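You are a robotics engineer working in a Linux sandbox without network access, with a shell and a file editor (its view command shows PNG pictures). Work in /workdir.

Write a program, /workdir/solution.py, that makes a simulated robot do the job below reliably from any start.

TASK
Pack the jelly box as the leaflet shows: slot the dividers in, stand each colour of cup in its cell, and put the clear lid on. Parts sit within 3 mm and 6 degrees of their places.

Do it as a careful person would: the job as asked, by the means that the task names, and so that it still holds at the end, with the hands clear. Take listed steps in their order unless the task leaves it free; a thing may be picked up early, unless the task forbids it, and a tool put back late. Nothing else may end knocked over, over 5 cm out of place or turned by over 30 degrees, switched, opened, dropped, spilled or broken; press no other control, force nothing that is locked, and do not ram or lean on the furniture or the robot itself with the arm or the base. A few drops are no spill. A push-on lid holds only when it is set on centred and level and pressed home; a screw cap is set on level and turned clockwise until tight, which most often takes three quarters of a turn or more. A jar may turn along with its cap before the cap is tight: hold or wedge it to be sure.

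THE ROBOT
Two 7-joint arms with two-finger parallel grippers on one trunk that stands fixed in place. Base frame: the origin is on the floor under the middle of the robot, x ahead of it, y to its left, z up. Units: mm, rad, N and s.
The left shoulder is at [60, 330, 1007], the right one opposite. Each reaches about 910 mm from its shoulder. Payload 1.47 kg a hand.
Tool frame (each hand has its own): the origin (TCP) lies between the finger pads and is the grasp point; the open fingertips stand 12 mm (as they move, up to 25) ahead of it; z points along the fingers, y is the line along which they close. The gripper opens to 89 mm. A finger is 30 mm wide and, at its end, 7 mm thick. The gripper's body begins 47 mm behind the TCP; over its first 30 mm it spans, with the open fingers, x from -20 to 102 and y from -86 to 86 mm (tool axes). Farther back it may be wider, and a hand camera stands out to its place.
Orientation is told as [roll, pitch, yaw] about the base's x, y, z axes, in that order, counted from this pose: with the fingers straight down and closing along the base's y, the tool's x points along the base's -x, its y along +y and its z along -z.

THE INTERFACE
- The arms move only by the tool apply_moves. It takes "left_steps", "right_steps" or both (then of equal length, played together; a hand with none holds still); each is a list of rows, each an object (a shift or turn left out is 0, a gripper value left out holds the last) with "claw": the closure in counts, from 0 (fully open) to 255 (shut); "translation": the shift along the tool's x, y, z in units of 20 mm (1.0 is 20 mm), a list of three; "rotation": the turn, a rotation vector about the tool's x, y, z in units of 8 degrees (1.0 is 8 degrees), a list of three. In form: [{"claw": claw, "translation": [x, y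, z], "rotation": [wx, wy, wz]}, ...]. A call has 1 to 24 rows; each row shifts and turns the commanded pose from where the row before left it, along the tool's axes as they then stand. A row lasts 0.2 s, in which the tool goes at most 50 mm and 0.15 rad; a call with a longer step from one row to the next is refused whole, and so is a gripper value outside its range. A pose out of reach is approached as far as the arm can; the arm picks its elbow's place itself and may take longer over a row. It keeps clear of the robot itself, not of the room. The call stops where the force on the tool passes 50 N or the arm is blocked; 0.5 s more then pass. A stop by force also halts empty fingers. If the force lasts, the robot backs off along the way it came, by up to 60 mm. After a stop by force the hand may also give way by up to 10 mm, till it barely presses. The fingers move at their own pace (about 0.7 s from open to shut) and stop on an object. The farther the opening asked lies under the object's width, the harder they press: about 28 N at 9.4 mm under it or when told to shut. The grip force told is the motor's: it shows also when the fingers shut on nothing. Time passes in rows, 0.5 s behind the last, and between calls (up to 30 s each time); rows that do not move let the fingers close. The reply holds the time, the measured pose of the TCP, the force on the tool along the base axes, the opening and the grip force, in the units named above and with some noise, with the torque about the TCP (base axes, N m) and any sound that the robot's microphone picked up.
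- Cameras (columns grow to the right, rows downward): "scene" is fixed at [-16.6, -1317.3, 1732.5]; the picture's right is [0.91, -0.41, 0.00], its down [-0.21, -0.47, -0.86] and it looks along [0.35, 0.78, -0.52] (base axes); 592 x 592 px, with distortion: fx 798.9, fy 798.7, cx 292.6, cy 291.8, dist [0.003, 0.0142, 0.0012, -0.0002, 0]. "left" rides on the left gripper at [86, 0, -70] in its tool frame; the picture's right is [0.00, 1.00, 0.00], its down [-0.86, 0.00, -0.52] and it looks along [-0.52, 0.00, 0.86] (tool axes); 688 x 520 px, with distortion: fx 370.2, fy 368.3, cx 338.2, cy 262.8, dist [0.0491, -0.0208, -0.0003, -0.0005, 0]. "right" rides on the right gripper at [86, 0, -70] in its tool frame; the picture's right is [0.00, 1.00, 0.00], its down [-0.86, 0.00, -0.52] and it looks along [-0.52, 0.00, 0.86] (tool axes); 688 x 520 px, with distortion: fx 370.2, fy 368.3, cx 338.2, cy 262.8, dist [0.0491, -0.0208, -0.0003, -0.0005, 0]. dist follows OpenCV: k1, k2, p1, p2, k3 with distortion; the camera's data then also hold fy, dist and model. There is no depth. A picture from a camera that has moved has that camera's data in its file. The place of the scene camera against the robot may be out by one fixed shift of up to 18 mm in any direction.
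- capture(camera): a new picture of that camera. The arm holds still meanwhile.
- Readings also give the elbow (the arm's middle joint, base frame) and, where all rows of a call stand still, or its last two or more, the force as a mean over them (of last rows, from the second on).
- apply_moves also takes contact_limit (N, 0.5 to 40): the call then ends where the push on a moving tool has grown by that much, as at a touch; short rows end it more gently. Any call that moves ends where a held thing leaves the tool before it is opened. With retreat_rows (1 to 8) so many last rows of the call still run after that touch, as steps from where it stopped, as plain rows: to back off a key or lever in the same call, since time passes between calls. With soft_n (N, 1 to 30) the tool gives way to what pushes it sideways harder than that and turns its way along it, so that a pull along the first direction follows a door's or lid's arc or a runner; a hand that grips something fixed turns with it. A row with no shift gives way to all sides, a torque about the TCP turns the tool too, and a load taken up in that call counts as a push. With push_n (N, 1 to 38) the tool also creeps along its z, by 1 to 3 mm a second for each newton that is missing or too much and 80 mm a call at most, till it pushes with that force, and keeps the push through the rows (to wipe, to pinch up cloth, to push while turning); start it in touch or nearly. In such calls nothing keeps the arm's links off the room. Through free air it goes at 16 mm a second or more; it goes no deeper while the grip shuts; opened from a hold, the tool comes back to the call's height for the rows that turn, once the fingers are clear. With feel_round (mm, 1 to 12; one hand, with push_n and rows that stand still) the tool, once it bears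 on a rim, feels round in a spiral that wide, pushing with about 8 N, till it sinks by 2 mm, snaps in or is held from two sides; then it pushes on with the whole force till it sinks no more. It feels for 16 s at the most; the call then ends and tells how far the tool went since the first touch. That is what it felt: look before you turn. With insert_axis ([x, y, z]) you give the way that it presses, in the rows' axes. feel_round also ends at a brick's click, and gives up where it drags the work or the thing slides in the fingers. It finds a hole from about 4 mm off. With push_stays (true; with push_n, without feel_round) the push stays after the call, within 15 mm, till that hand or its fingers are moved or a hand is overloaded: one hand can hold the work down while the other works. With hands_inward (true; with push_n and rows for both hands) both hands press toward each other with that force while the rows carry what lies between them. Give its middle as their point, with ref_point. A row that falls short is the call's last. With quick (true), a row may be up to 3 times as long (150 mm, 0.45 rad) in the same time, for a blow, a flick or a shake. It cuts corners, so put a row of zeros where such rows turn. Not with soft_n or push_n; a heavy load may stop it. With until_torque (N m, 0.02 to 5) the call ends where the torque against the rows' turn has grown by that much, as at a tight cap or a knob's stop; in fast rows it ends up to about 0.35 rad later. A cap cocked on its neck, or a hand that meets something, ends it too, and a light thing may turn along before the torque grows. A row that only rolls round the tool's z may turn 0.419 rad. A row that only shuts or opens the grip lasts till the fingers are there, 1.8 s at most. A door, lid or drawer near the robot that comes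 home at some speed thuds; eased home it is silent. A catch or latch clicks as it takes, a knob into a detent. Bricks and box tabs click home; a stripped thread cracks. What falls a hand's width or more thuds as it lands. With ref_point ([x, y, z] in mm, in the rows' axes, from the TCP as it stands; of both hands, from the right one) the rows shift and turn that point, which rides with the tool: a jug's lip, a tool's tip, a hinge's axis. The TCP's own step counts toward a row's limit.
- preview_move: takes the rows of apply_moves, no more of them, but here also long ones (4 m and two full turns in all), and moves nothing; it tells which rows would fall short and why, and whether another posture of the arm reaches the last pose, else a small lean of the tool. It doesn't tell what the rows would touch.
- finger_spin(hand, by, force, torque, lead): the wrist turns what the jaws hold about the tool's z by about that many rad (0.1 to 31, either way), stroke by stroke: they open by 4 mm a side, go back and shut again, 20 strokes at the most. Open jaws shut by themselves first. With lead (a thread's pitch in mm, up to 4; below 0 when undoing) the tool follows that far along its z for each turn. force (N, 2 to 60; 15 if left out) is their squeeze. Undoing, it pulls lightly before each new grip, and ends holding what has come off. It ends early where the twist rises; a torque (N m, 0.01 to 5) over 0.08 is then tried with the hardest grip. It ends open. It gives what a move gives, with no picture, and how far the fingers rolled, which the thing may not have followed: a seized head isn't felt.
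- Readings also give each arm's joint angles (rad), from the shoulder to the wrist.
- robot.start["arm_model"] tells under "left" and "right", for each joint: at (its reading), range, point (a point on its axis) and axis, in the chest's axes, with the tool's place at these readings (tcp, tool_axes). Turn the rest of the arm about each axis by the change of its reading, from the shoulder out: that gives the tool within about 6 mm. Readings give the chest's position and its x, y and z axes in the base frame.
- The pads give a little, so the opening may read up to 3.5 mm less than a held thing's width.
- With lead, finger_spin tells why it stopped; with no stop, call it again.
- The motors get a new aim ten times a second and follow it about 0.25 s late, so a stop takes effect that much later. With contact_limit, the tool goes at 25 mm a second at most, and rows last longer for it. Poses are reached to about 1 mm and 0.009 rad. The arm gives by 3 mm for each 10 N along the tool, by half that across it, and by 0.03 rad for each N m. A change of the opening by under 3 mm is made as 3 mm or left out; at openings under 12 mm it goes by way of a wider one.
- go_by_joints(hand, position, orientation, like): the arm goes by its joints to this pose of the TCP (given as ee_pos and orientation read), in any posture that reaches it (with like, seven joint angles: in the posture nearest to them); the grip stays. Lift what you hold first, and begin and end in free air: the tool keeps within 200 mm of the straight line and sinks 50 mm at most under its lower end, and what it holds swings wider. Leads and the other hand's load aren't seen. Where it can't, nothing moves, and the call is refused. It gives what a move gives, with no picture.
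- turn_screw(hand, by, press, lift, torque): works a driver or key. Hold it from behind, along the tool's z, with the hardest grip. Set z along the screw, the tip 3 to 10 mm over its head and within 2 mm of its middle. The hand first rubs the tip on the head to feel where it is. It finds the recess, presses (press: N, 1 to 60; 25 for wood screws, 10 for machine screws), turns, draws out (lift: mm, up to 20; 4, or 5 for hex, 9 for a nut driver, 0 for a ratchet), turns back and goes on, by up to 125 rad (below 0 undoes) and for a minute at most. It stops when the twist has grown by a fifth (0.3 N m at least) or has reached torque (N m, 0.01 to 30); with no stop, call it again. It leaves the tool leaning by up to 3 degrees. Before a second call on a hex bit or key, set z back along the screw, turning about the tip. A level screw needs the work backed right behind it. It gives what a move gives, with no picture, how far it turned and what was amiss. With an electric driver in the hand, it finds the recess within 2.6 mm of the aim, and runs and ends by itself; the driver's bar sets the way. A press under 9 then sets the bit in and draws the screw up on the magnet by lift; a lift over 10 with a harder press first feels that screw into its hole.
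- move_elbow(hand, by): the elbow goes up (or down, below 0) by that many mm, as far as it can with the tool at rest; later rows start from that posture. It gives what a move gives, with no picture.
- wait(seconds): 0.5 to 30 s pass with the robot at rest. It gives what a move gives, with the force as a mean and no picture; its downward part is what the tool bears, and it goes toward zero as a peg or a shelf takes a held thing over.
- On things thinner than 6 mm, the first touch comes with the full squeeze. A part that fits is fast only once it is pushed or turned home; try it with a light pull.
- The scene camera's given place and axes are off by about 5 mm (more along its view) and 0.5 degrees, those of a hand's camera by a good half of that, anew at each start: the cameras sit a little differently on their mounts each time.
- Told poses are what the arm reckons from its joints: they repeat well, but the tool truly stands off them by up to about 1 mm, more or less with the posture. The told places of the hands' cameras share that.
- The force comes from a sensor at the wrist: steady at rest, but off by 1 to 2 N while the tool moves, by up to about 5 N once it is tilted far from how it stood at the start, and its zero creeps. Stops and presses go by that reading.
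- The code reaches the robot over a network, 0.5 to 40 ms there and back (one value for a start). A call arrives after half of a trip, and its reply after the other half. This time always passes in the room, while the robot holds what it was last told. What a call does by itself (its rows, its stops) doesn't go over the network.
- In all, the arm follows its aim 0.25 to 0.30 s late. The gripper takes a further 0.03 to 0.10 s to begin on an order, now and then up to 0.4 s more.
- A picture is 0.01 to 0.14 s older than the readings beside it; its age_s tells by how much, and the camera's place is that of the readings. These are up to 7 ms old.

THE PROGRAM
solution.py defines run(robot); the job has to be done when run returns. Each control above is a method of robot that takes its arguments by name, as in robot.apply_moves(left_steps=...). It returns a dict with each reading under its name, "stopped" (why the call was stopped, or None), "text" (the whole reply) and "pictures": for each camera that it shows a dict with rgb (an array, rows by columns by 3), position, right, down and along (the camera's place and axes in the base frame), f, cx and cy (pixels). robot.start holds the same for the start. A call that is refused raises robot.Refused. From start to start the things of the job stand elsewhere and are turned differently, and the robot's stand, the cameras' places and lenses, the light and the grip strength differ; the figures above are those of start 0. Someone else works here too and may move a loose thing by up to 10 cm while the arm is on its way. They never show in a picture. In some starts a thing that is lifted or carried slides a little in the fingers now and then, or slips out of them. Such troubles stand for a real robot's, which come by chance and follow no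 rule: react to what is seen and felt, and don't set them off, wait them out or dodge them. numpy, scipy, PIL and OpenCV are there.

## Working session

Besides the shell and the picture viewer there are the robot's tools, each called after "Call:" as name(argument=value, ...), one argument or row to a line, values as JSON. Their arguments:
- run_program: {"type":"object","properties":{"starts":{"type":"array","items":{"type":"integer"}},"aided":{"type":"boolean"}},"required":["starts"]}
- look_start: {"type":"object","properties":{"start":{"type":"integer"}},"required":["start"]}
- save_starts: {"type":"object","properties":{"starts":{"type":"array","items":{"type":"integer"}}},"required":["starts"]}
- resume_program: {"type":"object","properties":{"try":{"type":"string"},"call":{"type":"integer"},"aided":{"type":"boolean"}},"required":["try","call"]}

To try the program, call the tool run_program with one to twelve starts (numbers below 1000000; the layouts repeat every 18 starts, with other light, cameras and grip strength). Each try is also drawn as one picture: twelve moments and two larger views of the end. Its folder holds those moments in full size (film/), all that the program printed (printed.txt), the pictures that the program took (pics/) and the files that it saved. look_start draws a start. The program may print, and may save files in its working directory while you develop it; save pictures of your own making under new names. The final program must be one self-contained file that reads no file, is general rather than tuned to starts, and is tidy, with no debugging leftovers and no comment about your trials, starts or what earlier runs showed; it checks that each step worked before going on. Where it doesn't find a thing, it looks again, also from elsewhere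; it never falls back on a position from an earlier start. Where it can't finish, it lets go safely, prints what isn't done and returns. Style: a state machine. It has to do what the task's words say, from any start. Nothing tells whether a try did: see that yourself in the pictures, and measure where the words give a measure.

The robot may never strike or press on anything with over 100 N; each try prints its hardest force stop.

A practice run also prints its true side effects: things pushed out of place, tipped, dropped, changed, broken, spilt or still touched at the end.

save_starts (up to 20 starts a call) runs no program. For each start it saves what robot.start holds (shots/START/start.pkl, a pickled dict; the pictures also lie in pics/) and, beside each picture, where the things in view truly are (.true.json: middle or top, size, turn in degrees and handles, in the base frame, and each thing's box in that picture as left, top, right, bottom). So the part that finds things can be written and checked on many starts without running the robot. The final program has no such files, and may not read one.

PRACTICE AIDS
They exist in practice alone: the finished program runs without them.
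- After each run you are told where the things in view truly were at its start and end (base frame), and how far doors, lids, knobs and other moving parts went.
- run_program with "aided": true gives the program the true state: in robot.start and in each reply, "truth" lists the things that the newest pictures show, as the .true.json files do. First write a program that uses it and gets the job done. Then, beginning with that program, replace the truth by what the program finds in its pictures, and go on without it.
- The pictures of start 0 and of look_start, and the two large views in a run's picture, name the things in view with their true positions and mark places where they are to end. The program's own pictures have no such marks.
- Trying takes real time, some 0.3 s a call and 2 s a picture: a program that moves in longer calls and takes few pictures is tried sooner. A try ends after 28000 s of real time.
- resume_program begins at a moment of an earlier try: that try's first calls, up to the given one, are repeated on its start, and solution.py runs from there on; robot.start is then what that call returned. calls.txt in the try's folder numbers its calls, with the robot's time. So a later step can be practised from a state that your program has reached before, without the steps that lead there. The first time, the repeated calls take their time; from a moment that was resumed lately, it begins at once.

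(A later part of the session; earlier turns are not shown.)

```bash
cd /workdir && cat dev/p5_things.py
```

```text
# ---------------------------------------------------------------- the things of the job

FLOOR = 4.0
PITCH = 50.5
COLOURS = ("purple", "green", "orange", "red")
LEAFLET_ROWS = (COLOURS, COLOURS[::-1])
ROUND = np.array([[np.cos(a), np.sin(a), 0] for a in np.radians(np.arange(0, 360, 7.5))])


def block_distance(blocks, points):
    nearest = np.full(points.shape[:-1], np.inf)
    for middle, half in blocks:
        outside = np.abs(carry(inverse(middle), points)) - half
        nearest = np.minimum(nearest, np.linalg.norm(np.maximum(outside, 0), axis=-1) + np.minimum(outside.max(-1), 0))
    return nearest


def post_distance(points, radius, low, high):
    """Distance from a round post on the z axis."""
    outside = np.stack([np.hypot(points[..., 0], points[..., 1]) - radius,
                        np.maximum(low - points[..., 2], points[..., 2] - high)], -1)
    return np.linalg.norm(np.maximum(outside, 0), axis=-1) + np.minimum(outside.max(-1), 0)


def block_skin(blocks, spacing):
    """Points on the faces of blocks."""
    points = []
    for middle, half in blocks:
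        steps = [np.linspace(-1, 1, int(np.ceil(2 * size / spacing)) + 1) for size in half]
        grid = np.stack(np.meshgrid(*steps), -1).reshape(-1, 3)
        points.append(carry(middle, grid[np.abs(grid).max(1) == 1] * half))
    return np.vstack(points)


def straight(start, end, outward, count):
    """Outline points along a line."""
    start, end = np.array(start, float), np.array(end, float)
    way = (end - start) / np.linalg.norm(end - start)
    return np.linspace(start, end, count), np.tile(way, (count, 1)), np.tile(np.array(outward, float), (count, 1))


def joined(parts):
    return [np.vstack(part) for part in zip(*parts)]


class Grip:
    """A way to hold a thing: `point` (own frame) lies `depth` behind the fingertips and `aside` along the tool's x.

    The thing is `width` wide there. The fingers come `wide` open, are asked for `tight` and let go to `loose`."""

    def __init__(self, cost, point, yaw, lean, depth, aside, width, wide, tight, loose):
        self.cost, self.width, self.wide, self.tight, self.loose = cost, width, wide, tight, loose
        self.pose = frame(point, pointing(yaw, np.radians(lean))) @ frame((-aside, 0, depth - tip_reach(width)))


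def depth_for(drop, lean, aside=0.0):
    """The depth of a leaning grip whose lowest corner lies `drop` under the point held."""
    return (drop - (15 - abs(aside)) * abs(np.sin(np.radians(lean)))) / np.cos(np.radians(lean))


class Thing:
    """A thing on the table. Its pose is that of the middle of its foot, with x along its length.

    spins: the turns in which it looks the same.
    legs: it is lowered in legs, each down to a height over its seat (mm) and with a limit to the force (N).
    aside: how far beside its goal it is held to be looked at.
    dodge: how far it is shifted toward the spot on which it has caught."""

    name, blocks, span, height = "", (), 130.0, 0.0
    spins, aside, dodge = (0.0, np.pi), 0.0, -1.0
    legs = ((37, 3), (32, 3), (28, 3), (20, 3), (5, 8), (-9, 5))

    def __init__(self, pose):
        self.pose = pose

    def distance(self, points):
        return block_distance(placed(self.pose, self.blocks), points)

    def near(self, points, within):
        """A quick test that no point within that distance fails."""
        return np.abs(points[:, :2] - self.pose[:2, 3]).max(1) < self.span + within

    def covers(self):
        """The blocks by which it hides other things."""
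        return placed(self.pose, self.blocks)

    def skin(self):
        return block_skin(self.blocks, 12.0)

    def middle(self):
        return carry(self.pose, UP * self.height / 2)

    def tilt(self):
        return np.arccos(np.clip(self.pose[2, 2], -1, 1))


class Board(Thing):
    name, span, height, half = "board", 405.0, 9.0, np.array([375.0, 145.0])
    blocks = [block((-375, 375), (-145, 145), (0, 9))]

    def outlines(self, eye):
        return [(lambda colours: -blueness(colours), block_outline(self.blocks, eye, 12.0))]

    def top(self):
        return self.pose[2, 3] + self.height

    def inset(self, points):
        """How far inside the board's edge points lie."""
        return (self.half - np.abs(carry(inverse(self.pose), points)[..., :2])).min(-1)


class Holder(Thing):
    """The block in whose grooves the dividers stand."""

    name, height = "holder", 17.0
    blocks = [block((-114, 114), (-52, 52), (0, 15.5))]

    def holds(self, points):
        return np.all(np.abs(carry(inverse(self.pose), points)[..., :2]) < (112, 50), axis=-1)


class Box(Thing):
    """rings: those of the cups in it, which show through the lid better than the walls do."""

    name, height, rings = "box", 28.0, ()
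    walls = ([block((-104.6, 104.6), (side * 49.9, side * 53.5), (3.5, 28)) for side in (-1, 1)]
             + [block((side * 101.2, side * 104.6), (-53.5, 53.5), (3.5, 28)) for side in (-1, 1)])
    blocks = walls + [block((-111, 111), (-60, 60), (0, FLOOR))] + [
        block((side * 94, side * 102), (-6, 6), (0, 30)) for side in (-1, 1)]

    def outlines(self, eye):
        points, tangents, outward = block_outline(self.walls, eye)
        off_ribs = np.abs(points[:, 1]) > 12
        walls = [(blueness, (points[off_ribs], tangents[off_ribs], outward[off_ribs]))]
        return walls + [outline for ring in self.rings for outline in ring.outlines(eye)]

    def holds(self, points):
        return np.all(np.abs(carry(inverse(self.pose), points)[..., :2]) < (104, 53), axis=-1)

    def refit(self, pictures, hiding):
        return fit_outline(pictures, self, self.pose, (4, 4, 0, 0, 0, 2), (10, 6, 4, 3), hiding)

    @staticmethod
    def places():
        """What goes where, in the leaflet's order: (name, pose in the box)."""
        places = [("long divider", flat(0, 0, FLOOR))]
        places += [("short divider", flat(k * PITCH, 0, FLOOR, np.pi / 2)) for k in (0, -1, 1)]
        for side, row in zip((1, -1), LEAFLET_ROWS):
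            places += [(colour + " cup", flat((k - 1.5) * PITCH, side * PITCH / 2, FLOOR)) for k, colour in enumerate(row)]
        return places + [("lid", flat(0, 0, FLOOR))]


class Divider(Thing):
    height, aside = 30.0, 15.0
    LENGTHS = {"long divider": 201.0, "short divider": 99.0}

    def __init__(self, pose, name):
        super().__init__(pose)
        self.name, self.end = name, self.LENGTHS[name] / 2
        self.blocks = [block((-self.end, self.end), (-1.5, 1.5), (0, 30))]

    def grips(self):
        """By the top edge, with the end on the camera's side in view."""
        return [Grip(abs(lean) + cost, (self.end - inset, 0, 30), np.pi, lean, depth_for(14, lean), 0, 3, 22, 0, 13)
                for lean in range(-40, 41, 10) for inset, cost in ((74, 0), (25, 25))]

    def refit(self, pictures, hiding):
        return fit_outline(pictures, self, self.pose, (4, 3, 3, 0, 2, 2), (10, 6, 4, 3), hiding)

    def refit_held(self, picture):
        """Seen edge-on it is a strip. Where the strip stops, and where its top ends, tell its slide and its tip."""
        eye = carry(inverse(self.pose), picture.eye[:3, 3])
        side = np.sign(eye[0])
        along = np.arange(self.end - 25, self.end + 35, 0.1)
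        lanes = [picture.project(carry(self.pose, np.outer(along, [side, 0, 0]) + [0, y, 30])) for y in (-2.5, -0.4, 0.4, 2.5)]
        left, *inner, right = np.log(picture.colours(np.array(lanes)) + 12)
        middle = np.mean(inner, axis=0)
        strip = np.linalg.norm(middle - np.array([left, right, (left + right) / 2]), axis=2).min(0)
        before = np.roll(ndimage.minimum_filter1d(strip, 11), 9)
        after = np.roll(ndimage.uniform_filter1d(strip, 11), -9)
        edge = np.linalg.norm(np.roll(middle, 2, 0) - np.roll(middle, -2, 0), axis=1)
        stop = (before - after) / (before + after + 0.15) * (1 + np.minimum(edge / (before + 0.1), 1))
        slides, tips = np.reshape(np.meshgrid(np.arange(-12, 12, 0.1), np.radians(np.arange(-12, 12.1, 0.5))), (2, -1))
        pivot = carry(inverse(self.pose), picture.tool[:3, 3])

        def corner(height):
            x, z = side * self.end - pivot[0], height - pivot[2]
            x, z = (pivot[0] + slides + x * np.cos(tips) + z * np.sin(tips), pivot[2] + z * np.cos(tips) - x * np.sin(tips))
            return side * (eye[0] + (x - eye[0]) * (eye[2] - 30) / (eye[2] - z))

        top, foot = corner(30), corner(0)
        found = np.interp(np.maximum(top, foot), along, stop)
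        crease = np.interp(top, along, np.tanh(edge / 0.1)) * (top < foot - 1)
        best = np.argmax(found + 0.25 * crease - 0.3 * (slides / 12) ** 2 - 1.2 * np.abs(tips))
        pose = self.pose @ frame(pivot + [slides[best], 0, 0], turn([0, tips[best], 0])) @ frame(-pivot)
        return Fit(pose, [30], [30 * (found[best] > 0.6)])

    def outlines(self, eye):
        """The bright top edge, with those ends that show against what lies behind."""
        end, parts = self.end, []
        for side in (-1, 1):
            parts.append(straight((3 - end, side * 1.5, 30), (end - 3, side * 1.5, 30), (0, side, 0), int(end / 2)))
            if side * eye[0] < end:
                parts.append(straight((side * end, -0.6, 30), (side * end, 0.6, 30), (side, 0, 0), 6))
        return [(whiteness, joined(parts))]


class Ring:
    """The white ring on a cup's label. A grip squeezes it a little out of round."""

    inner, outer = 16.7, 18.1

    def __init__(self, middle, squeezed=False):
        self.middle, self.round = middle, ROUND * ([1.01, 0.98, 1] if squeezed else 1)

    def at(self, share):
        """Points round it, from its inner edge (0) to its outer one (1)."""
        return self.middle + self.round * (self.inner + share * (self.outer - self.inner))

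    def outlines(self, eye):
        along = np.cross(UP, ROUND)
        return [(whiteness, joined([(self.at(0), along, -ROUND), (self.at(1), along, ROUND)]))]


class Cup(Thing):
    height, foot, rim, label = 46.0, 13.7, 18.5, 20.3
    span, taper = 50.0, (rim - foot) / height
    blocks = [block((-16, 16), (-16, 16), (0, 46))]
    spins, legs = np.radians(np.arange(0, 360, 15)), ((20, 3), (5, 3), (-9, 2.5))

    def __init__(self, pose, colour):
        super().__init__(pose)
        self.colour, self.name = colour, colour + " cup"

    def distance(self, points):
        local = carry(inverse(self.pose), points)
        return post_distance(local, self.foot + self.taper * np.clip(local[..., 2], 0, self.height), 0, self.height)

    def skin(self):
        return np.vstack([ROUND[::4] * (self.foot + self.taper * z) + UP * z for z in (0, 23, 46)])

    def grips(self):
        """By the rim from above for the cells; from the side or by the foot for cups that have fallen over."""
        grips = []
        for lean in range(-36, 37, 12):
            aside = -np.clip(lean * 0.4, -7, 7)
            grips.append(Grip(abs(lean), UP * 44.5, 0, lean, depth_for(10.5, lean, aside), aside, 37, 47, 32, 44))
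        for lean, z, width, cost in ((68, 40, 37, 40), (58, 40, 37, 42), (48, 40, 37, 52), (84, 36, 37, 60),
                                     (104, 20, 35, 70), (120, 14, 33, 80), (135, 14, 33, 90), (148, 12, 32, 110)):
            for sign in (1, -1):
                for depth, aside, extra in ((10, 0, 0), (9, 7, 5), (9, -7, 5), (7, 0, 10)):
                    grips.append(Grip(cost + extra, UP * z, 0, sign * lean, depth, aside, width, 47, width - 5, 46))
        return grips

    def refit(self, pictures, hiding):
        if self.tilt() < 0.3:
            pose, _ = best_shift(pictures, self, self.pose, grid(12, 2.0, (-8, -4, 0, 4, 8)), 3.0, hiding)
            pose, _ = best_shift(pictures, self, pose, grid(2.5, 0.8, (-2, 0, 2)), 1.5, hiding)
            return fit_outline(pictures, self, pose, (2, 2, 2, 0, 0, 0), (3, 2), hiding)
        pose, _ = best_shift(pictures, self, self.pose, grid(12, 2.0), 4.0, hiding)
        fit = fit_outline(pictures, self, pose, (4, 4, 4, 12, 4, 0), (12, 8, 5, 3), hiding)
        axis = fit.pose[:3, 2]
        fit.pose[:3, :3] = turn(UP * np.arctan2(axis[1], axis[0])) @ turn([0, np.arccos(axis[2]), 0])
        return fit

    def refit_held(self, picture):
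        """Between the pads it can slide in their plane and swing. The label's white ring tells by how much."""
        top = self.pose @ frame(UP * self.height)
        sight = carry(inverse(top), picture.eye[:3, 3]) * [1, 0, 1]
        sight /= np.linalg.norm(sight)
        if sight[2] < 0.3:
            return Fit(self.pose, [0], [0])
        across, along = np.reshape(np.meshgrid(np.arange(-14, 14.1, 0.5), np.arange(-12, 13, 2)), (2, -1, 1))
        slides, ring, found = across * np.cross([0, 1, 0], sight) + along * sight, Ring(np.zeros(3), True), []
        for swing in np.radians(np.arange(-25, 25.1, 2.5)):
            axes = turn([0, swing, 0])
            inside, on, outside = [whiteness(picture.colours(picture.project(carry(top, ring.at(share) @ axes.T + slides[:, None]))))
                                   for share in (-0.5, 0.5, 1.5)]
            scores = np.tanh((on - np.maximum(inside, outside)) / 0.2).mean(1)
            found.append((scores.max(), top @ frame(slides[scores.argmax()], axes)))
        fit = fit_outline([picture], ring, max(found, key=lambda pair: pair[0])[1], (2, 1, 2, 0, 3, 0), (2, 2))
        # Its distance and its swing show only roughly, and as a rule it slides straight down.
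        seen = inverse(top) @ fit.pose
        slide, swing = seen[:3, 3] - np.clip(seen[0, 3] / sight[0], -4, 4) * sight, turn_vector(seen[:3, :3])
        fit.pose = top @ frame(slide, turn(swing * (np.linalg.norm(swing) > 0.07))) @ frame(-UP * self.height)
        return fit

    def body_cue(self, colours):
        return likeness(colours, self.colour)

    def label_cue(self, colours):
        return 0.5 * likeness(colours, self.colour) + np.log(colours.max(-1) + 12)

    def outlines(self, eye):
        """From above the label and its white ring. The glossy body shows well only from the side."""
        along, top = np.cross(UP, ROUND), UP * self.height
        distance = np.linalg.norm(eye - top)
        steepness, outlines = (eye[2] - self.height) / distance, []
        if steepness > 0.45:
            outlines.append((self.label_cue, (ROUND * self.label + top, along, ROUND)))
            if distance < 260:
                outlines += Ring(top).outlines(eye)
        if steepness < (0.7 if distance < 260 else 0.45):
            outlines.append((self.body_cue, self.silhouette(eye)))
        return outlines

    def fillings(self, pictures):
        """For each colour of cup, how much of it the pictures show on the cup's side or on its label."""
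        outward = np.tile(ROUND[::2], (3, 1))
        heights = np.repeat([[8], [18], [28]], len(outward) // 3, axis=0)
        side = outward * (self.foot + self.taper * heights) + UP * heights
        label = outward * heights / 2 + UP * self.height
        shares = []
        for points, normals in ((side, outward), (label, UP)):
            points, colours = carry(self.pose, points), [np.zeros((8, 3))]
            for picture in pictures:
                sight, pixels = picture.eye[:3, 3] - points, picture.project(points)
                facing = np.sum(sight @ self.pose[:3, :3] * normals, 1) > 0.45 * np.linalg.norm(sight, axis=1)
                colours.append(picture.colours(pixels[facing & picture.shows(pixels)]))
            shares.append([likeness(np.vstack(colours), colour).mean() for colour in COLOURS])
        return dict(zip(COLOURS, np.max(shares, axis=0)))

    def silhouette(self, eye):
        facing = self.foot + self.taper * eye[2]
        side_seen, parts = ROUND @ eye > facing, []
        for radius, z, out in ((self.foot, 0, -1), (self.rim, self.height, 1)):
            edge = ROUND[side_seen != (out * (eye[2] - z) > 0)]
            parts.append((edge * radius + UP * z, np.cross(UP, edge), edge + UP * out))
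        if abs(facing) < 0.9 * np.hypot(eye[0], eye[1]):
            for sign in (-1, 1):
                out = turn(UP * (np.arctan2(eye[1], eye[0]) + sign * np.arccos(facing / np.hypot(eye[0], eye[1]))))[:, 0]
                parts.append(straight(out * (self.foot + 0.4) + UP * 4, out * (self.rim - 0.4) + UP * 42, out, 16))
        points, tangents, outward = joined(parts)
        aside = np.cross(points - eye, tangents)
        return points, tangents, aside * (np.sign(np.sum(aside * outward, 1)) / np.linalg.norm(aside, axis=1))[:, None]

    @classmethod
    def lying(cls, x, y, level, heading):
        """The pose of a cup on its side, with its middle over (x, y) and its top toward the heading."""
        axes = turn(UP * heading) @ turn([0, np.pi / 2 - np.arctan(cls.taper), 0])
        return frame((x, y, level + (cls.foot + cls.rim) / 2), axes) @ frame(-UP * cls.height / 2)


class Lid(Thing):
    name, height, bow, dodge = "lid", 55.0, 20.0, 1.5
    blocks = [block((-108, 108), (-57, 57), (0, 55))]
    ribbons = ([block((-108.5, 108.5), (-5.6, 5.6), (55, 55.4)), block((-5.6, 5.6), (-57.3, 57.3), (55, 55.4))]
               + [block((side * 108.1, side * 108.5), (-5.6, 5.6), (3, 55)) for side in (-1, 1)]
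               + [block((-5.6, 5.6), (side * 56.9, side * 57.3), (3, 55)) for side in (-1, 1)])
    knot = [block((-bow, bow), (-bow, bow), (55, 78))]

    def distance(self, points):
        return np.minimum(super().distance(points), post_distance(carry(inverse(self.pose), points), self.bow, 55, 78))

    def covers(self):
        return placed(self.pose, self.ribbons + self.knot)

    def grips(self):
        """By the bow."""
        return [Grip(abs(lean) + 8 * (yaw % 90 > 0), UP * 66, np.radians(yaw), lean, depth_for(7, lean), 0, 40, 56, 29, 54)
                for lean in range(-30, 31, 10) for yaw in range(0, 180, 15)]

    def refit(self, pictures, hiding):
        return fit_outline(pictures, self, self.pose, (6, 6, 3, 3, 3, 4), (12, 8, 4, 3), hiding)

    def refit_held(self, picture):
        return fit_outline([picture], self, self.pose, (3, 3, 3, 4, 4, 5), (16, 10, 5, 3))

    def cue(self, colours):
        return np.log((colours[..., 0] + 12) / (colours[..., 1] + 12))

    def outlines(self, eye):
        points, tangents, outward = block_outline(self.ribbons, eye)
        free = ~behind(self.knot, eye, points + 3 * outward, True)
        return [(self.cue, (points[free], tangents[free], outward[free]))]
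```

```bash
cd /workdir && cat dev/p1_core.py dev/p2_picture.py dev/p3_fit.py
```

```text
import cv2
import numpy as np
from scipy import ndimage
from scipy.spatial.transform import Rotation

UP = np.array([0.0, 0.0, 1.0])
TOOL_DOWN = np.diag([-1.0, 1.0, -1.0])
CORNERS = np.array(np.meshgrid([-1, 1], [-1, 1], [-1, 1])).reshape(3, -1).T


class Setback(Exception):
    """A step went wrong in a way that calls for a fresh look at the table."""


# ---------------------------------------------------------------- rigid poses

def turn(vector):
    """Rotation matrix of a rotation vector."""
    return Rotation.from_rotvec(np.array(vector, float)).as_matrix()


def turn_vector(matrix):
    return Rotation.from_matrix(matrix).as_rotvec()


def frame(position=(0, 0, 0), axes=None):
    """4 x 4 pose from a position and a matrix of axes."""
    pose = np.eye(4)
    pose[:3, 3] = position
    if axes is not None:
        pose[:3, :3] = axes
    return pose


def flat(x, y, z, yaw=0.0):
    """Pose of a thing that stands level."""
    return frame((x, y, z), turn(UP * yaw))


def inverse(pose):
    return frame(-pose[:3, :3].T @ pose[:3, 3], pose[:3, :3].T)


def carry(pose, points):
    """Points of a pose's own frame, in the outer frame."""
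    return np.asarray(points, float) @ pose[:3, :3].T + pose[:3, 3]


def shifted(pose, by):
    return frame(pose[:3, 3] + by, pose[:3, :3])


def twist(six):
    """Pose from a shift and a rotation vector."""
    return frame(six[:3], turn(six[3:6]))


def yaw_of(pose):
    return np.arctan2(pose[1, 0], pose[0, 0])


def wrap(angle, period=2 * np.pi):
    return (angle + period / 2) % period - period / 2


def gap_between(a, b):
    """Distance (mm) and angle (rad) between two poses."""
    return np.linalg.norm(a[:3, 3] - b[:3, 3]), np.linalg.norm(turn_vector(a[:3, :3].T @ b[:3, :3]))


def pointing(yaw, lean=0.0):
    """Tool axes: fingers down, turned by yaw, leaning so that the camera's side rises (lean > 0)."""
    return turn(UP * yaw) @ turn([0, lean, 0]) @ TOOL_DOWN


# ---------------------------------------------------------------- the arm's joints

class Linkage:
    """Forward and inverse kinematics of one arm, for many postures at once."""

    def __init__(self, model, chest):
        self.zero = np.array(model["at"])
        self.low, self.high = np.array(model["range"]).T
        self.points = carry(chest, model["point"])
        self.axes = np.array(model["axis"]) @ chest[:3, :3].T
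        self.axes /= np.linalg.norm(self.axes, axis=1, keepdims=True)
        self.tool = chest @ frame(model["tcp"], Rotation.from_matrix(np.array(model["tool_axes"]).T).as_matrix())
        self.cross = np.array([np.cross(np.eye(3), axis) for axis in self.axes])
        self.shoulder = self.points[0]

    def forward(self, joints):
        """Tool poses, and each joint's point and axis."""
        joints = np.atleast_2d(joints)
        count = len(joints)
        axes, origin = np.tile(np.eye(3), (count, 1, 1)), np.zeros((count, 3))
        points, lines = np.zeros((count, 7, 3)), np.zeros((count, 7, 3))
        for j in range(7):
            points[:, j] = axes @ self.points[j] + origin
            lines[:, j] = axes @ self.axes[j]
            angle = (joints[:, j] - self.zero[j])[:, None, None]
            k = self.cross[j]
            axes = axes @ (np.eye(3) + np.sin(angle) * k + (1 - np.cos(angle)) * (k @ k))
            origin = points[:, j] - axes @ self.points[j]
        poses = np.tile(np.eye(4), (count, 1, 1))
        poses[:, :3, :3] = axes @ self.tool[:3, :3]
        poses[:, :3, 3] = axes @ self.tool[:3, 3] + origin
        return poses, points, lines

    def solve(self, poses, seeds=None, margin=0.15):
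        """Elbow-up postures for tool poses, and whether each reaches its pose."""
        poses = np.array(poses).reshape(-1, 4, 4)
        joints = self._seeds(poses) if seeds is None else np.array(np.broadcast_to(seeds, (len(poses), 7)))
        low, high = self.low + margin, self.high - margin
        low[3] = 0.55
        for step in range(30):
            error, jacobian = self._error(joints, poses)
            pull = np.zeros_like(joints)
            if seeds is None and step < 20:
                pull[:, 2] = -0.3 * joints[:, 2]
            for _ in range(2):
                rest = error - np.einsum("nij,nj->ni", jacobian, pull)
                normal = jacobian @ jacobian.transpose(0, 2, 1) + 25.0 * np.eye(6)
                change = pull + np.einsum("nij,ni->nj", jacobian, np.linalg.solve(normal, rest[..., None])[..., 0])
                pinned = ((joints <= low) & (change < 0)) | ((joints >= high) & (change > 0))
                if not pinned.any():
                    break
                jacobian = jacobian * ~pinned[:, None, :]
            change /= np.maximum(1.0, np.abs(change).max(1, keepdims=True) / 0.4)
            joints = np.clip(joints + change, low, high)
        return joints, np.linalg.norm(self._error(joints, poses)[0], axis=1) < 1.0

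    def _error(self, joints, poses):
        now, points, lines = self.forward(joints)
        spin = turn_vector(poses[:, :3, :3] @ now[:, :3, :3].transpose(0, 2, 1))
        error = np.hstack([poses[:, :3, 3] - now[:, :3, 3], 200.0 * spin])
        jacobian = np.concatenate([np.cross(lines, now[:, None, :3, 3] - points), 200.0 * lines], axis=2)
        return error, jacobian.transpose(0, 2, 1)

    def _seeds(self, poses):
        wrist = poses[:, :3, 3] - 247.0 * poses[:, :3, 2] - self.shoulder
        joints = np.tile([0.0, 0.2, 0.0, 1.7, 0.0, 1.25, 0.0], (len(poses), 1))
        joints[:, 0] = self.axes[0, 2] * np.arctan2(wrist[:, 1], wrist[:, 0])
        now, _, lines = self.forward(joints)
        have, want = now[:, :3, 1], poses[:, :3, 1]
        joints[:, 6] = np.arctan2(np.sum(np.cross(have, want) * lines[:, 6], 1), np.sum(have * want, 1))
        return joints


# ---------------------------------------------------------------- pictures

class Camera:
    """What is known of a hand's camera: its pose on the hand and the gains that undo its colour cast."""

    def __init__(self, mount):
        self.mount, self.gains = mount, np.ones(3, np.float32)


class Picture:
    """One picture of a hand's camera, with the hand's pose and opening at that moment."""

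    def __init__(self, data, camera, tool, opening):
        self.rgb = np.asarray(data["rgb"])[..., :3]
        self.focal = np.array([data["f"], data.get("fy", data["f"])], float)
        self.centre = np.array([data["cx"], data["cy"]], float)
        self.dist = np.array(data.get("dist", np.zeros(5)), float)
        self.size = np.array(self.rgb.shape[1::-1])
        self.camera, self.tool, self.opening = camera, tool, opening
        self.smooth = cv2.GaussianBlur(self.rgb.astype(np.float32), (0, 0), 0.7)
        self.fingers = finger_mask(self)

    @staticmethod
    def told_pose(data):
        axes = np.array([data["right"], data["down"], data["along"]], float).T
        return frame(data["position"], Rotation.from_matrix(axes).as_matrix())

    @property
    def eye(self):
        return self.tool @ self.camera.mount

    def project(self, points, eye=None):
        """Pixels of points; those behind or far beside the camera land off the picture."""
        local = carry(inverse(self.eye if eye is None else eye), points)
        depth = np.maximum(local[..., 2], 1e-3)
        x, y = np.clip(local[..., 0] / depth, -1.5, 1.5), np.clip(local[..., 1] / depth, -1.5, 1.5)
        k1, k2, p1, p2, k3 = self.dist
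        r = x * x + y * y
        gain = 1 + r * (k1 + r * (k2 + r * k3))
        u = x * gain + 2 * p1 * x * y + p2 * (r + 2 * x * x)
        v = y * gain + p1 * (r + 2 * y * y) + 2 * p2 * x * y
        pixels = np.stack([u, v], -1) * self.focal + self.centre
        pixels[local[..., 2] < 5] = -1e4
        return pixels

    def matrix(self):
        return np.array([[self.focal[0], 0, self.centre[0]], [0, self.focal[1], self.centre[1]], [0, 0, 1]])

    def within(self, pixels, border=2):
        return np.all((pixels >= border) & (pixels <= self.size - 1 - border), axis=-1)

    def shows(self, pixels):
        """Which pixels lie in the picture and beside the fingers."""
        columns, rows = np.clip(pixels, 0, self.size - 1).astype(int).T
        return self.within(pixels) & (self.fingers[rows, columns] == 0)

    def colours(self, pixels):
        """Balanced colours at pixels (an array of any shape that ends in 2)."""
        spots = np.asarray(pixels, np.float32).reshape(-1, 2)
        padded = np.zeros((len(spots) // 512 * 512 + 512, 2), np.float32)
        padded[:len(spots)] = spots
        values = cv2.remap(self.smooth, padded.reshape(-1, 512, 2), None, cv2.INTER_LINEAR,
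                           borderMode=cv2.BORDER_REPLICATE)
        return values.reshape(-1, 3)[:len(spots)].reshape(pixels.shape[:-1] + (3,)) * self.camera.gains


def finger_mask(picture):
    mask = np.zeros(picture.rgb.shape[:2], np.uint8)
    for middle, half in finger_blocks(picture.opening, 5.0):
        pixels = picture.project(carry(picture.tool @ middle, CORNERS * half))
        cv2.fillConvexPoly(mask, cv2.convexHull(pixels.astype(np.int32)), 1)
    return mask


# ---------------------------------------------------------------- colours

BOARD_TINT = np.array([1.17, 1.0, 0.79])
# hue and its spread in degrees, and the saturations between which the likeness rises from 0 to 1
HUES = {"red": (-3, 12, 0.2, 0.45), "orange": (27, 9, 0.45, 0.65), "green": (122, 35, 0.1, 0.3),
        "purple": (277, 22, 0.1, 0.3), "blue": (222, 20, 0.15, 0.4), "yellow": (46, 7, 0.4, 0.55),
        "brown": (33, 14, 0.12, 0.22)}


def ramp(values, zero, one):
    return np.clip((values - zero) / (one - zero), 0, 1)


def likeness(colours, name):
    """How much colours are like a named one, from 0 to 1."""
    red, green, blue = np.moveaxis(colours, -1, 0)
    across, along = (green - blue) * 0.866, red - (green + blue) / 2
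    saturation = np.hypot(across, along) / (colours.max(-1) + 10)
    hue, spread, pale, full = HUES[name]
    off = np.abs(wrap(np.degrees(np.arctan2(across, along)) - hue, 360))
    return ramp(off, 1.7 * spread, spread) * ramp(saturation, pale, full)


def blueness(colours):
    """It stays the same in light and shade."""
    return np.clip(np.log((colours[..., 2] + 12) / (colours[..., 0] + 12)), -0.4, 0.5)


def whiteness(colours):
    return np.log(colours.min(-1) + 12)


# ---------------------------------------------------------------- fitting outlines to pictures

def block(x, y, z, pose=None):
    """A solid block from its three spans: (pose of its middle, half sizes)."""
    spans = np.array([x, y, z], float)
    return (np.eye(4) if pose is None else pose) @ frame(spans.mean(1)), np.abs(spans[:, 1] - spans[:, 0]) / 2


def placed(pose, blocks):
    return [(pose @ middle, half) for middle, half in blocks]


def behind(blocks, eye, points, through=False):
    """Which points are hidden from the eye by a block (through: or have one behind them)."""
    hit = np.zeros(len(points), bool)
    for middle, half in blocks:
        back = inverse(middle)
        start = carry(back, eye)
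        way = carry(back, points) - start
        way[np.abs(way) < 1e-9] = 1e-9
        one, two = (-half - start) / way, (half - start) / way
        enter, leave = np.minimum(one, two).max(1), np.maximum(one, two).min(1)
        hit |= (enter < leave) & (leave > 0) & (through | (enter < 0.995))
    return hit


def block_outline(blocks, eye, spacing=4.0):
    """Points, tangents and outward directions along the common silhouette of some blocks."""
    points, tangents, outward = [], [], []
    for middle, half in blocks:
        local = carry(inverse(middle), eye)
        for along in range(3):
            i, j = (along + 1) % 3, (along + 2) % 3
            count = max(2, int(2 * half[along] / spacing))
            for si, sj in ((1, 1), (1, -1), (-1, 1), (-1, -1)):
                if (si * local[i] > half[i]) == (sj * local[j] > half[j]):
                    continue
                edge, out = np.zeros((count, 3)), np.zeros(3)
                edge[:, along] = ((np.arange(count) + 0.5) / count * 2 - 1) * half[along]
                edge[:, i], edge[:, j], out[i], out[j] = si * half[i], sj * half[j], si, sj
                points.append(carry(middle, edge))
                tangents.append(np.tile(middle[:3, along], (count, 1)))
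                outward.append(np.tile(middle[:3, :3] @ out, (count, 1)))
    points, tangents, outward = np.vstack(points), np.vstack(tangents), np.vstack(outward)
    aside = np.cross(points - eye, tangents)
    aside *= (np.sign(np.sum(aside * outward, 1)) / (np.linalg.norm(aside, axis=1) + 1e-9))[:, None]
    free = ~behind(blocks, eye, points + 0.1 * aside, True) & ~behind(blocks, eye, points + 1.5 * aside, True)
    return points[free], tangents[free], aside[free]


def outline_in(picture, thing, pose, hiding, border):
    """The parts of a thing's outline that a picture shows: cue, points (own frame), pixels and their normals."""
    eye = picture.eye[:3, 3]
    covers = list(hiding) + placed(picture.tool, finger_blocks(picture.opening, border))
    for cue, (points, tangents, outward) in thing.outlines(carry(inverse(pose), eye)):
        pixels, ahead, outside = [picture.project(carry(pose, points + 0.2 * way)) for way in (0, tangents, outward)]
        normals = (ahead - pixels)[:, ::-1] * [1, -1]
        normals *= (np.sign(np.sum(normals * (outside - pixels), 1)) / (np.linalg.norm(normals, axis=1) + 1e-9))[:, None]
        seen = picture.within(pixels, 5) & ~behind(covers, eye, carry(pose, points))
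        if seen.any():
            yield cue, points[seen], pixels[seen], normals[seen]


def best_shift(pictures, thing, pose, shifts, width, hiding=()):
    """Tries shifts of a pose. Gives the one with the most contrast along the outline, and that from 0 to 1."""
    total, count = np.zeros(len(shifts)), 0
    for picture in pictures:
        for cue, points, _, normals in outline_in(picture, thing, pose, hiding, 2.0):
            pixels = picture.project(carry(pose, points) + shifts[:, None])
            contrast = cue(picture.colours(pixels - width * normals)) - cue(picture.colours(pixels + width * normals))
            total += np.clip(contrast / 0.25, -0.5, 1).sum(1)
            count += len(points)
    return shifted(pose, shifts[total.argmax()]), total.max() / max(count, 30)


def grid(reach, step, heights=(0,)):
    steps = np.arange(-int(reach / step), int(reach / step) + 1) * step
    return np.stack(np.meshgrid(steps, steps, heights), -1).reshape(-1, 3).astype(float)


def find_edges(picture, pixels, normals, cue, reach):
    """Looks along each normal for the fall of the cue. Gives the edges' pixels, and which were found."""
    def profile(offsets):
        return picture.colours(pixels[:, None] + normals[:, None] * offsets[..., None])

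    steps = np.arange(-reach - 1.5, reach + 1.6, 0.5)
    values = cue(profile(np.tile(steps, (len(pixels), 1))))
    fall = values[:, :-6] - values[:, 6:]
    best = (fall * (1 - 0.4 * (steps[3:-3] / reach) ** 2)).argmax(1)
    found = fall[np.arange(len(best)), best] > 0.1
    offset = steps[3:-3][best]
    for _ in range(2):
        colours = profile(offset[:, None] + np.linspace(-2, 2, 9))
        step = colours[:, 0] - colours[:, -1]
        share = np.einsum("nkc,nc->nk", colours - colours[:, -1:], step) / (np.sum(step * step, 1)[:, None] + 1e-6)
        offset = offset + np.clip((share.sum(1) - 4.5) / 2, -1, 1)
    return pixels + normals * offset[:, None], found


class Fit:
    """A fitted pose; for each picture, how many outline points are in view and how many lie on an edge."""

    def __init__(self, pose, seen, hits):
        self.pose, self.seen, self.hits = pose, np.array(seen), np.array(hits)
        self.share = self.hits.sum() / max(self.seen.sum(), 20)


def match_edges(picture, thing, pose, reach, hiding):
    """Outline points of a thing with the edges found for them, and how many were looked for."""
    matches, count = [(np.zeros((0, 3)), np.zeros((0, 2)), np.zeros((0, 2)))], 0
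    for cue, points, pixels, normals in outline_in(picture, thing, pose, hiding, 1.0 + reach / 4):
        edges, found = find_edges(picture, pixels, normals, cue, reach)
        matches.append((points[found], edges[found], normals[found]))
        count += len(points)
    return [np.vstack(part) for part in zip(*matches)], count


def fit_outline(pictures, thing, pose, slack, reaches, hiding=(), mount_slack=np.zeros(6), starts=None):
    """Moves a pose till the thing's outline lies on the pictures' edges.

    slack: how far each of the six freedoms may plausibly be off (mm, degrees; 0 holds it).
    reaches: how far to look for the edges in each round (pixels).
    mount_slack: the slack of the camera's mount, which is corrected along with the pose.
    starts: for each picture, the pose near which the first round looks for the edges.
    A last freedom takes up how much wider or narrower than they are things look."""
    slack = np.r_[slack, mount_slack, 0.5].astype(float)
    slack[[3, 4, 5, 9, 10, 11]] *= np.pi / 180
    free, state = np.flatnonzero(slack), np.zeros(13)
    mounts = [picture.camera.mount for picture in pictures]

    def misses(values):
        now, tweak = pose @ twist(values), twist(values[6:])
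        return [np.sum((picture.project(carry(now, points), picture.tool @ mount @ tweak) - pixels) * normals, 1)
                + values[12] for picture, mount, (points, pixels, normals) in zip(pictures, mounts, matches)]

    for reach in reaches:
        near, starts = starts or [pose @ twist(state)] * len(pictures), None
        matches, counts = zip(*[match_edges(picture, thing, at, reach, hiding) for picture, at in zip(pictures, near)])
        miss = np.concatenate(misses(state))
        if len(miss) < 8:
            break
        slopes = np.stack([np.concatenate(misses(state + 1e-3 * slack * (np.arange(13) == k))) - miss for k in free], 1) * 1e3
        change = np.zeros(len(free))
        for scale in np.geomspace(reach / 2, max(reach / 8, 0.4), 6):
            weights = 1 / (1 + ((miss + slopes @ change) / scale) ** 2) ** 2 / (3 * scale) ** 2
            normal = slopes.T @ (slopes * weights[:, None]) + np.eye(len(free))
            change = -np.linalg.solve(normal, slopes.T @ (weights * miss) + state[free] / slack[free])
        state[free] += change * slack[free]
        for picture, mount in zip(pictures, mounts):
            picture.camera.mount = mount @ twist(state[6:])
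    result = Fit(pose @ twist(state), counts, [np.sum(np.abs(miss) < 1.3) for miss in misses(state)])
    result.state = state; result.matches = matches; result.miss = misses(state)  # DEV
    return result


# ---------------------------------------------------------------- the hand's shape

def tip_reach(opening):
    """How far the fingertips stand ahead of the TCP: they swing forward as they close."""
    return np.sqrt(55.0 ** 2 - (opening / 2 - 9.0) ** 2) - 30.0


def finger_blocks(opening, grow=0.0):
    tip, inner = tip_reach(opening), opening / 2
    blocks = []
    for side in (-1, 1):
        blocks.append(block((-15 - grow, 15 + grow), (side * (inner - grow), side * (inner + 7 + grow)),
                            (tip - 40, tip + grow)))
        blocks.append(block((-11 - grow, 11 + grow), (side * (inner - grow), side * (inner + 14 + grow)),
                            (tip - 52, tip - 7 + grow)))
        blocks.append(block((-19 - grow, 19 + grow), (side * min(inner, 10), side * (max(inner, 25) + 30 + grow)),
                            (-70, tip - 44 + grow)))
    return blocks
```

```bash
cd /workdir && cat dev/p4_stereo.py dev/p6_find.py
```

```text
# ---------------------------------------------------------------- heights from pairs of pictures

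class DepthMap:
    """Depth from two pictures taken a step apart along the picture's rows."""

    def __init__(self, first, second):
        self.picture = first
        step = inverse(second.eye) @ first.eye
        size = tuple(int(n) for n in first.size)
        turn_a, turn_b, lens_a, lens_b, _, _, _ = cv2.stereoRectify(
            first.matrix(), first.dist, second.matrix(), second.dist, size,
            step[:3, :3].copy(), step[:3, 3].copy(), alpha=0)
        images, fingers = [], []
        for picture, axes, lens in ((first, turn_a, lens_a), (second, turn_b, lens_b)):
            u, v = cv2.initUndistortRectifyMap(picture.matrix(), picture.dist, axes, lens, size, cv2.CV_32FC1)
            images.append(cv2.copyMakeBorder(cv2.remap(picture.rgb, u, v, cv2.INTER_LINEAR), 0, 0, 112, 0, 0))
            fingers.append(cv2.remap(picture.fingers, u, v, cv2.INTER_NEAREST) > 0)
        matcher = cv2.StereoSGBM_create(0, 112, 5, 600, 2400, 1, 31, 12, 150, 1, cv2.STEREO_SGBM_MODE_HH)
        shift = matcher.compute(*images)[:, 112:] / 16.0
        rows, columns = np.indices(shift.shape)
        other = np.round(columns - shift).astype(int)
        valid = (shift > 5) & (other > 2) & ~fingers[0] & ~fingers[1][rows, np.clip(other, 0, size[0] - 1)]
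        self.focal, self.centre = lens_a[0, 0], lens_a[:2, 2]
        self.depth = np.where(valid, abs(lens_b[0, 3]) / np.maximum(shift, 1), np.nan)
        self.unturn = frame(axes=turn_a.T)

    def points(self):
        rows, columns = np.nonzero(np.isfinite(self.depth))
        depth = self.depth[rows, columns]
        local = np.c_[(np.c_[columns, rows] - self.centre) / self.focal * depth[:, None], depth]
        return carry(self.picture.eye @ self.unturn, local[::2])

    def lead(self, points):
        """How far each point stands in front of what this map sees there (nan where it sees nothing)."""
        local = carry(inverse(self.picture.eye @ self.unturn), points)
        pixels = np.round(local[:, :2] / np.maximum(local[:, 2:], 1) * self.focal + self.centre).astype(int)
        inside = self.picture.within(pixels, 0)
        lead = np.full(len(points), np.nan)
        lead[inside] = self.depth[pixels[inside, 1], pixels[inside, 0]] - local[inside, 2]
        return lead


def table_level(points):
    """The commonest height among points within the arms' reach."""
    heights = points[(points[:, 2] > 400) & (points[:, 0] < 1000), 2]
    counts, edges = np.histogram(heights, np.arange(400, 1100, 2))
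    return edges[ndimage.gaussian_filter1d(counts.astype(float), 3).argmax()] + 1


def agreed_points(maps):
    """The points of all depth maps that another map confirms and that few see through."""
    kept = []
    for one in maps:
        points = one.points()
        leads = np.array([other.lead(points) for other in maps if other is not one])
        confirmed, refuted = (np.abs(leads) < 10).sum(0), (leads > 25).sum(0)
        kept.append(points[confirmed > refuted])
    return np.vstack(kept)


# ---------------------------------------------------------------- finding the things in a set of pictures

WORK_AREA = np.array([[200.0, -700.0], [1000.0, 700.0]])


class TopView:
    """Pictures laid over each other on one level: what lies on that level comes out sharp."""

    def __init__(self, pictures, level, area=WORK_AREA, step=3.0):
        self.corner, self.step = area[0], step
        xs, ys = [np.arange(low, high, step) for low, high in area.T]
        self.points = np.stack(np.meshgrid(xs, ys, [level], indexing="ij"), -1)[:, :, 0]
        self.layers = []
        for picture in pictures:
            pixels = picture.project(self.points.reshape(-1, 3))
            shown = picture.shows(pixels)
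            self.layers.append((shown, picture.colours(pixels[shown])))

    def mean(self, measure, unseen=0.0):
        total, count = np.zeros((2, self.points[..., 0].size), np.float32)
        for shown, colours in self.layers:
            total[shown] += measure(colours)
            count[shown] += 1
        return np.where(count > 0, total / np.maximum(count, 1), unseen).reshape(self.points.shape[:2])

    def like(self, name):
        return self.mean(lambda colours: likeness(colours, name))

    def peaks(self, image, least):
        """Where an image has its peaks, highest first."""
        peaks = (image == ndimage.maximum_filter(image, int(27 / self.step))) & (image > least)
        return self.points[peaks][np.argsort(-image[peaks])]

    def discs(self, radius):
        """How sharply the colour changes all round a circle about each point, from 0 to 1."""
        image = np.dstack([self.mean(lambda colours: np.log(colours[:, k] + 12)) for k in range(3)])
        changes = []
        for way in ROUND[::3]:
            inner, outer, beyond = [ndimage.shift(image, way * (radius + by) / self.step, order=1) for by in (-2.5, 2.5, 7.5)]
            changes.append(np.linalg.norm(inner - outer, axis=2) - np.linalg.norm(outer - beyond, axis=2))
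        return np.tanh(np.array(changes) / 0.2).mean(0)

    def matches(self, image, strokes):
        """Where a pattern fits, best first: (score, x, y, yaw). strokes: (weight, points in the pattern's frame)."""
        half = int(max(np.linalg.norm(points, axis=1).max() for _, points in strokes) / self.step) + 1
        best, yaws = np.full(image.shape, -np.inf), np.zeros(image.shape)
        for yaw in np.linspace(0, np.pi, min(2 * half, 150), endpoint=False):
            kernel = np.zeros((2 * half + 1, 2 * half + 1), np.float32)
            for weight, points in strokes:
                cells = np.round(carry(flat(0, 0, 0, yaw), points)[:, :2] / self.step).astype(int) + half
                np.add.at(kernel, tuple(cells.T), weight / len(points))
            score = cv2.filter2D(image.astype(np.float32), -1, kernel, borderType=cv2.BORDER_CONSTANT)
            yaws[score > best] = yaw
            best = np.maximum(best, score)
        peaks = best == ndimage.maximum_filter(best, int(30 / self.step))
        found = np.c_[best[peaks], self.points[peaks][:, :2], yaws[peaks]]
        return found[np.argsort(-found[:, 0])]


def dashes(*spans):
    """Points along stretches of the x axis, and their mirror images."""
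    xs = np.concatenate([np.arange(low, high + 0.1) for low, high in spans])
    return np.outer(np.r_[xs, -xs], [1, 0, 0])


def loop(x, y):
    """Points round a rectangle with these half sizes."""
    corners = np.array([[x, y, 0], [-x, y, 0], [-x, -y, 0], [x, -y, 0], [x, y, 0]], float)
    return np.vstack([np.linspace(a, b, int(np.linalg.norm(a - b) / 2) + 1) for a, b in zip(corners, corners[1:])])


def find_box(pictures, level, area=WORK_AREA, hiding=()):
    """The box's walls: a dark, cool loop between warm colours. Gives the fit."""
    view = TopView(pictures, level + 22, area)
    walls = view.mean(lambda colours: ramp(blueness(colours), -0.15, 0) * ramp(colours.min(-1), 180, 140), 0.5)
    _, x, y, yaw = view.matches(walls, [(1, loop(103, 52)), (-0.6, loop(123, 72)), (-0.6, loop(83, 32))])[0]
    box = Box(flat(x, y, level, yaw))
    return fit_outline(pictures, box, box.pose, (10, 10, 0, 0, 0, 4), (14, 8, 5, 3), hiding)


def calibrate(pictures, box, level_slack):
    """Corrects a camera's mount and colour cast from pictures of the box from all sides. Gives the box's pose."""
    camera, around = pictures[0].camera, box.pose[:2, 3] + [[-160], [160]]
    starts = [find_box([picture], box.pose[2, 3], around).pose for picture in pictures]
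    starts = [start @ flat(0, 0, 0, np.pi * (start[:3, 0] @ box.pose[:3, 0] < 0)) for start in starts]
    mount = camera.mount
    fit = fit_outline(pictures, box, box.pose, (15, 15, level_slack, 0, 0, 3), (12, 12, 8, 4, 3),
                      mount_slack=(4, 4, 4, 1, 1, 1), starts=starts)
    say('cal', fit.pose[:3, 3], (fit.hits / fit.seen.clip(1)).round(2), fit.state[6:9])  # DEV
    if fit.share < 0.7 or np.any(fit.hits < 0.4 * fit.seen):
        camera.mount = mount
        raise Setback("the pictures of the box don't agree")
    beside = [picture.project(carry(fit.pose, loop(135, 85))) for picture in pictures]
    colours = np.vstack([picture.colours(pixels[picture.shows(pixels)]) for picture, pixels in zip(pictures, beside)])
    camera.gains = camera.gains * (BOARD_TINT / np.median(colours / colours[:, 1:2].clip(1), axis=0)).astype(np.float32)
    return fit.pose


def find_board(pictures, level):
    view = TopView(pictures, level)
    _, x, y, yaw = view.matches(view.like("brown"), [(1, loop(*Board.half - 12)), (-1, loop(*Board.half + 12))])[0]
    board = Board(flat(x, y, level - Board.height, yaw))
    return Board(fit_outline(pictures, board, board.pose, (10, 10, 0, 0, 0, 2), (12, 8, 4)).pose)


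def find_holder(pictures, board, box):
    """A block of warmer wood than the board."""
    view = TopView(pictures, board.top() + Holder.height)
    warmth = view.mean(lambda colours: np.clip(colours[:, 0] - colours[:, 2], 0, 130))
    warmth[box.holds(view.points) | (board.inset(view.points) < -60)] = 0
    _, x, y, yaw = view.matches(warmth, [(1, loop(108, 46)), (0.5, loop(70, 20)), (-1, loop(116, 54))])[0]
    return Holder(flat(x, y, board.top(), yaw))


def find_lid(pictures, level):
    view = TopView(pictures, level + Lid.height)
    _, x, y, yaw = view.matches(view.like("red"), [(1, loop(104, 2)), (-1, loop(104, 18)),
                                                   (0.6, loop(2, 53)), (-0.6, loop(18, 53))])[0]
    lid = Lid(flat(x, y, level, yaw))
    fit = fit_outline(pictures, lid, lid.pose, (6, 6, 4, 2, 2, 3), (8, 5, 3))
    return [Lid(fit.pose)] if fit.share > 0.35 else []


def find_dividers(pictures, board, box, wanted):
    """Dividers that stand on edge outside the box: thin white lines, the long one broken by its notches."""
    foot, corners = board.top() + 5, carry(board.pose, CORNERS * np.r_[board.half + 50, 0])[:, :2]
    view = TopView(pictures, foot + Divider.height, np.array([corners.min(0), corners.max(0)]), 1.5)
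    lines = ramp(cv2.morphologyEx(view.mean(whiteness), cv2.MORPH_TOPHAT, np.ones((7, 7))), 0.05, 0.3)
    lines[box.holds(view.points) | (board.inset(view.points) < -40)] = 0
    patterns = {"long divider": [(1, dashes((5, 46), (55, 99))), (-0.9, dashes((104, 108)))],
                "short divider": [(1, dashes((0, 48))), (-0.6, dashes((53, 60)))]}
    dividers = []
    for name, strokes in patterns.items():
        flanks = [(-0.3, strokes[0][1] + [0, side, 0]) for side in (-6, 6)]
        for _ in range(wanted.count(name)):
            found = []
            for score, x, y, yaw in view.matches(lines, strokes + flanks)[:2]:
                divider = Divider(flat(x, y, foot, yaw), name)
                fit = fit_outline(pictures, divider, divider.pose, (4, 2, 2, 0, 0, 2), (4, 3))
                found.append((score * fit.share, Divider(fit.pose, name)))
            score, divider = max(found, key=lambda pair: pair[0])
            say(name[:3], [round(float(s), 2) for s, d in found])  # DEV
            if score < 0.6:
                break
            dividers.append(divider)
            lines[divider.distance(view.points - UP) < 3] = 0
    return dividers


def find_cups(pictures, board, box, seated):
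    """Makes up two cups of each colour with those already seated: first those whose labels plainly face up."""
    cups = [thing for thing in seated if isinstance(thing, Cup)]

    def missing(colour):
        return sum(cup.colour == colour for cup in cups) < 2

    def unclaimed(point):
        return board.inset(point) > -150 and all(np.linalg.norm((point - cup.middle())[:2]) > 20 for cup in cups)

    def admit(found, least):
        say([(c.colour[:3], round(np.degrees(c.tilt())), round(float(s), 2)) for s, c in sorted(found, key=lambda p: -p[0])[:10] if s > 0.3])  # DEV
        for score, cup in sorted(found, key=lambda pair: -pair[0]):
            if score > least and missing(cup.colour) and unclaimed(cup.middle()):
                cups.append(cup)

    tops, sides = [TopView(pictures, board.top() + height) for height in (Cup.height, 14)]
    admit([labelled_cup(pictures, spot, board, box) for spot in filter(unclaimed, tops.peaks(tops.discs(Cup.label), 0.77))], 0.5)
    for colour in filter(missing, COLOURS):
        patches = ndimage.gaussian_filter(np.maximum(tops.like(colour), sides.like(colour)), 3)
        spots = list(filter(unclaimed, sides.peaks(patches, 0.12)))[:8]
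        admit([cup_at(pictures, colour, spot, board, box) for spot in spots], 0.6)
    return [cup for cup in cups if cup not in seated]


def showing(pictures, spot):
    return [picture for picture in pictures if picture.shows(picture.project(spot[None]))[0]]


def ground_at(spot, board, box):
    """The height on which a thing would lie at a spot."""
    return board.top() + FLOOR * box.holds(spot) if board.inset(spot) > 0 else board.pose[2, 3]


def best_cup(pictures, colour, poses, reach):
    """How well a cup near one of the poses explains the pictures, and that cup."""
    found = []
    for pose in poses:
        pose, score = best_shift(pictures, Cup(pose, colour), pose, grid(reach, 3.0), 2.5)
        cup = Cup(pose, colour)
        filling = cup.fillings(pictures)[colour]
        found.append((score * (ramp(filling, 0.02, 0.12) if cup.tilt() < 0.3 else ramp(filling, 0.1, 0.4)), cup))
    return max(found, key=lambda pair: pair[0])


def labelled_cup(pictures, spot, board, box):
    pictures, pose = showing(pictures, spot), flat(*spot[:2], ground_at(spot, board, box))
    fillings = Cup(pose, COLOURS[0]).fillings(pictures)
    return best_cup(pictures, max(fillings, key=fillings.get), [pose], 3)


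def cup_at(pictures, colour, spot, board, box):
    x, y, level = *spot[:2], ground_at(spot, board, box)
    levels = (level, level + Divider.height) if box.holds(spot) else (level,)
    poses = [flat(x, y, level), frame((x, y, level + Cup.height), turn([np.pi, 0, 0]))]
    poses += [Cup.lying(x, y, level, heading) for level in levels for heading in np.radians(np.arange(0, 360, 22.5))]
    return best_cup(showing(pictures, spot), colour, poses, 15)
```

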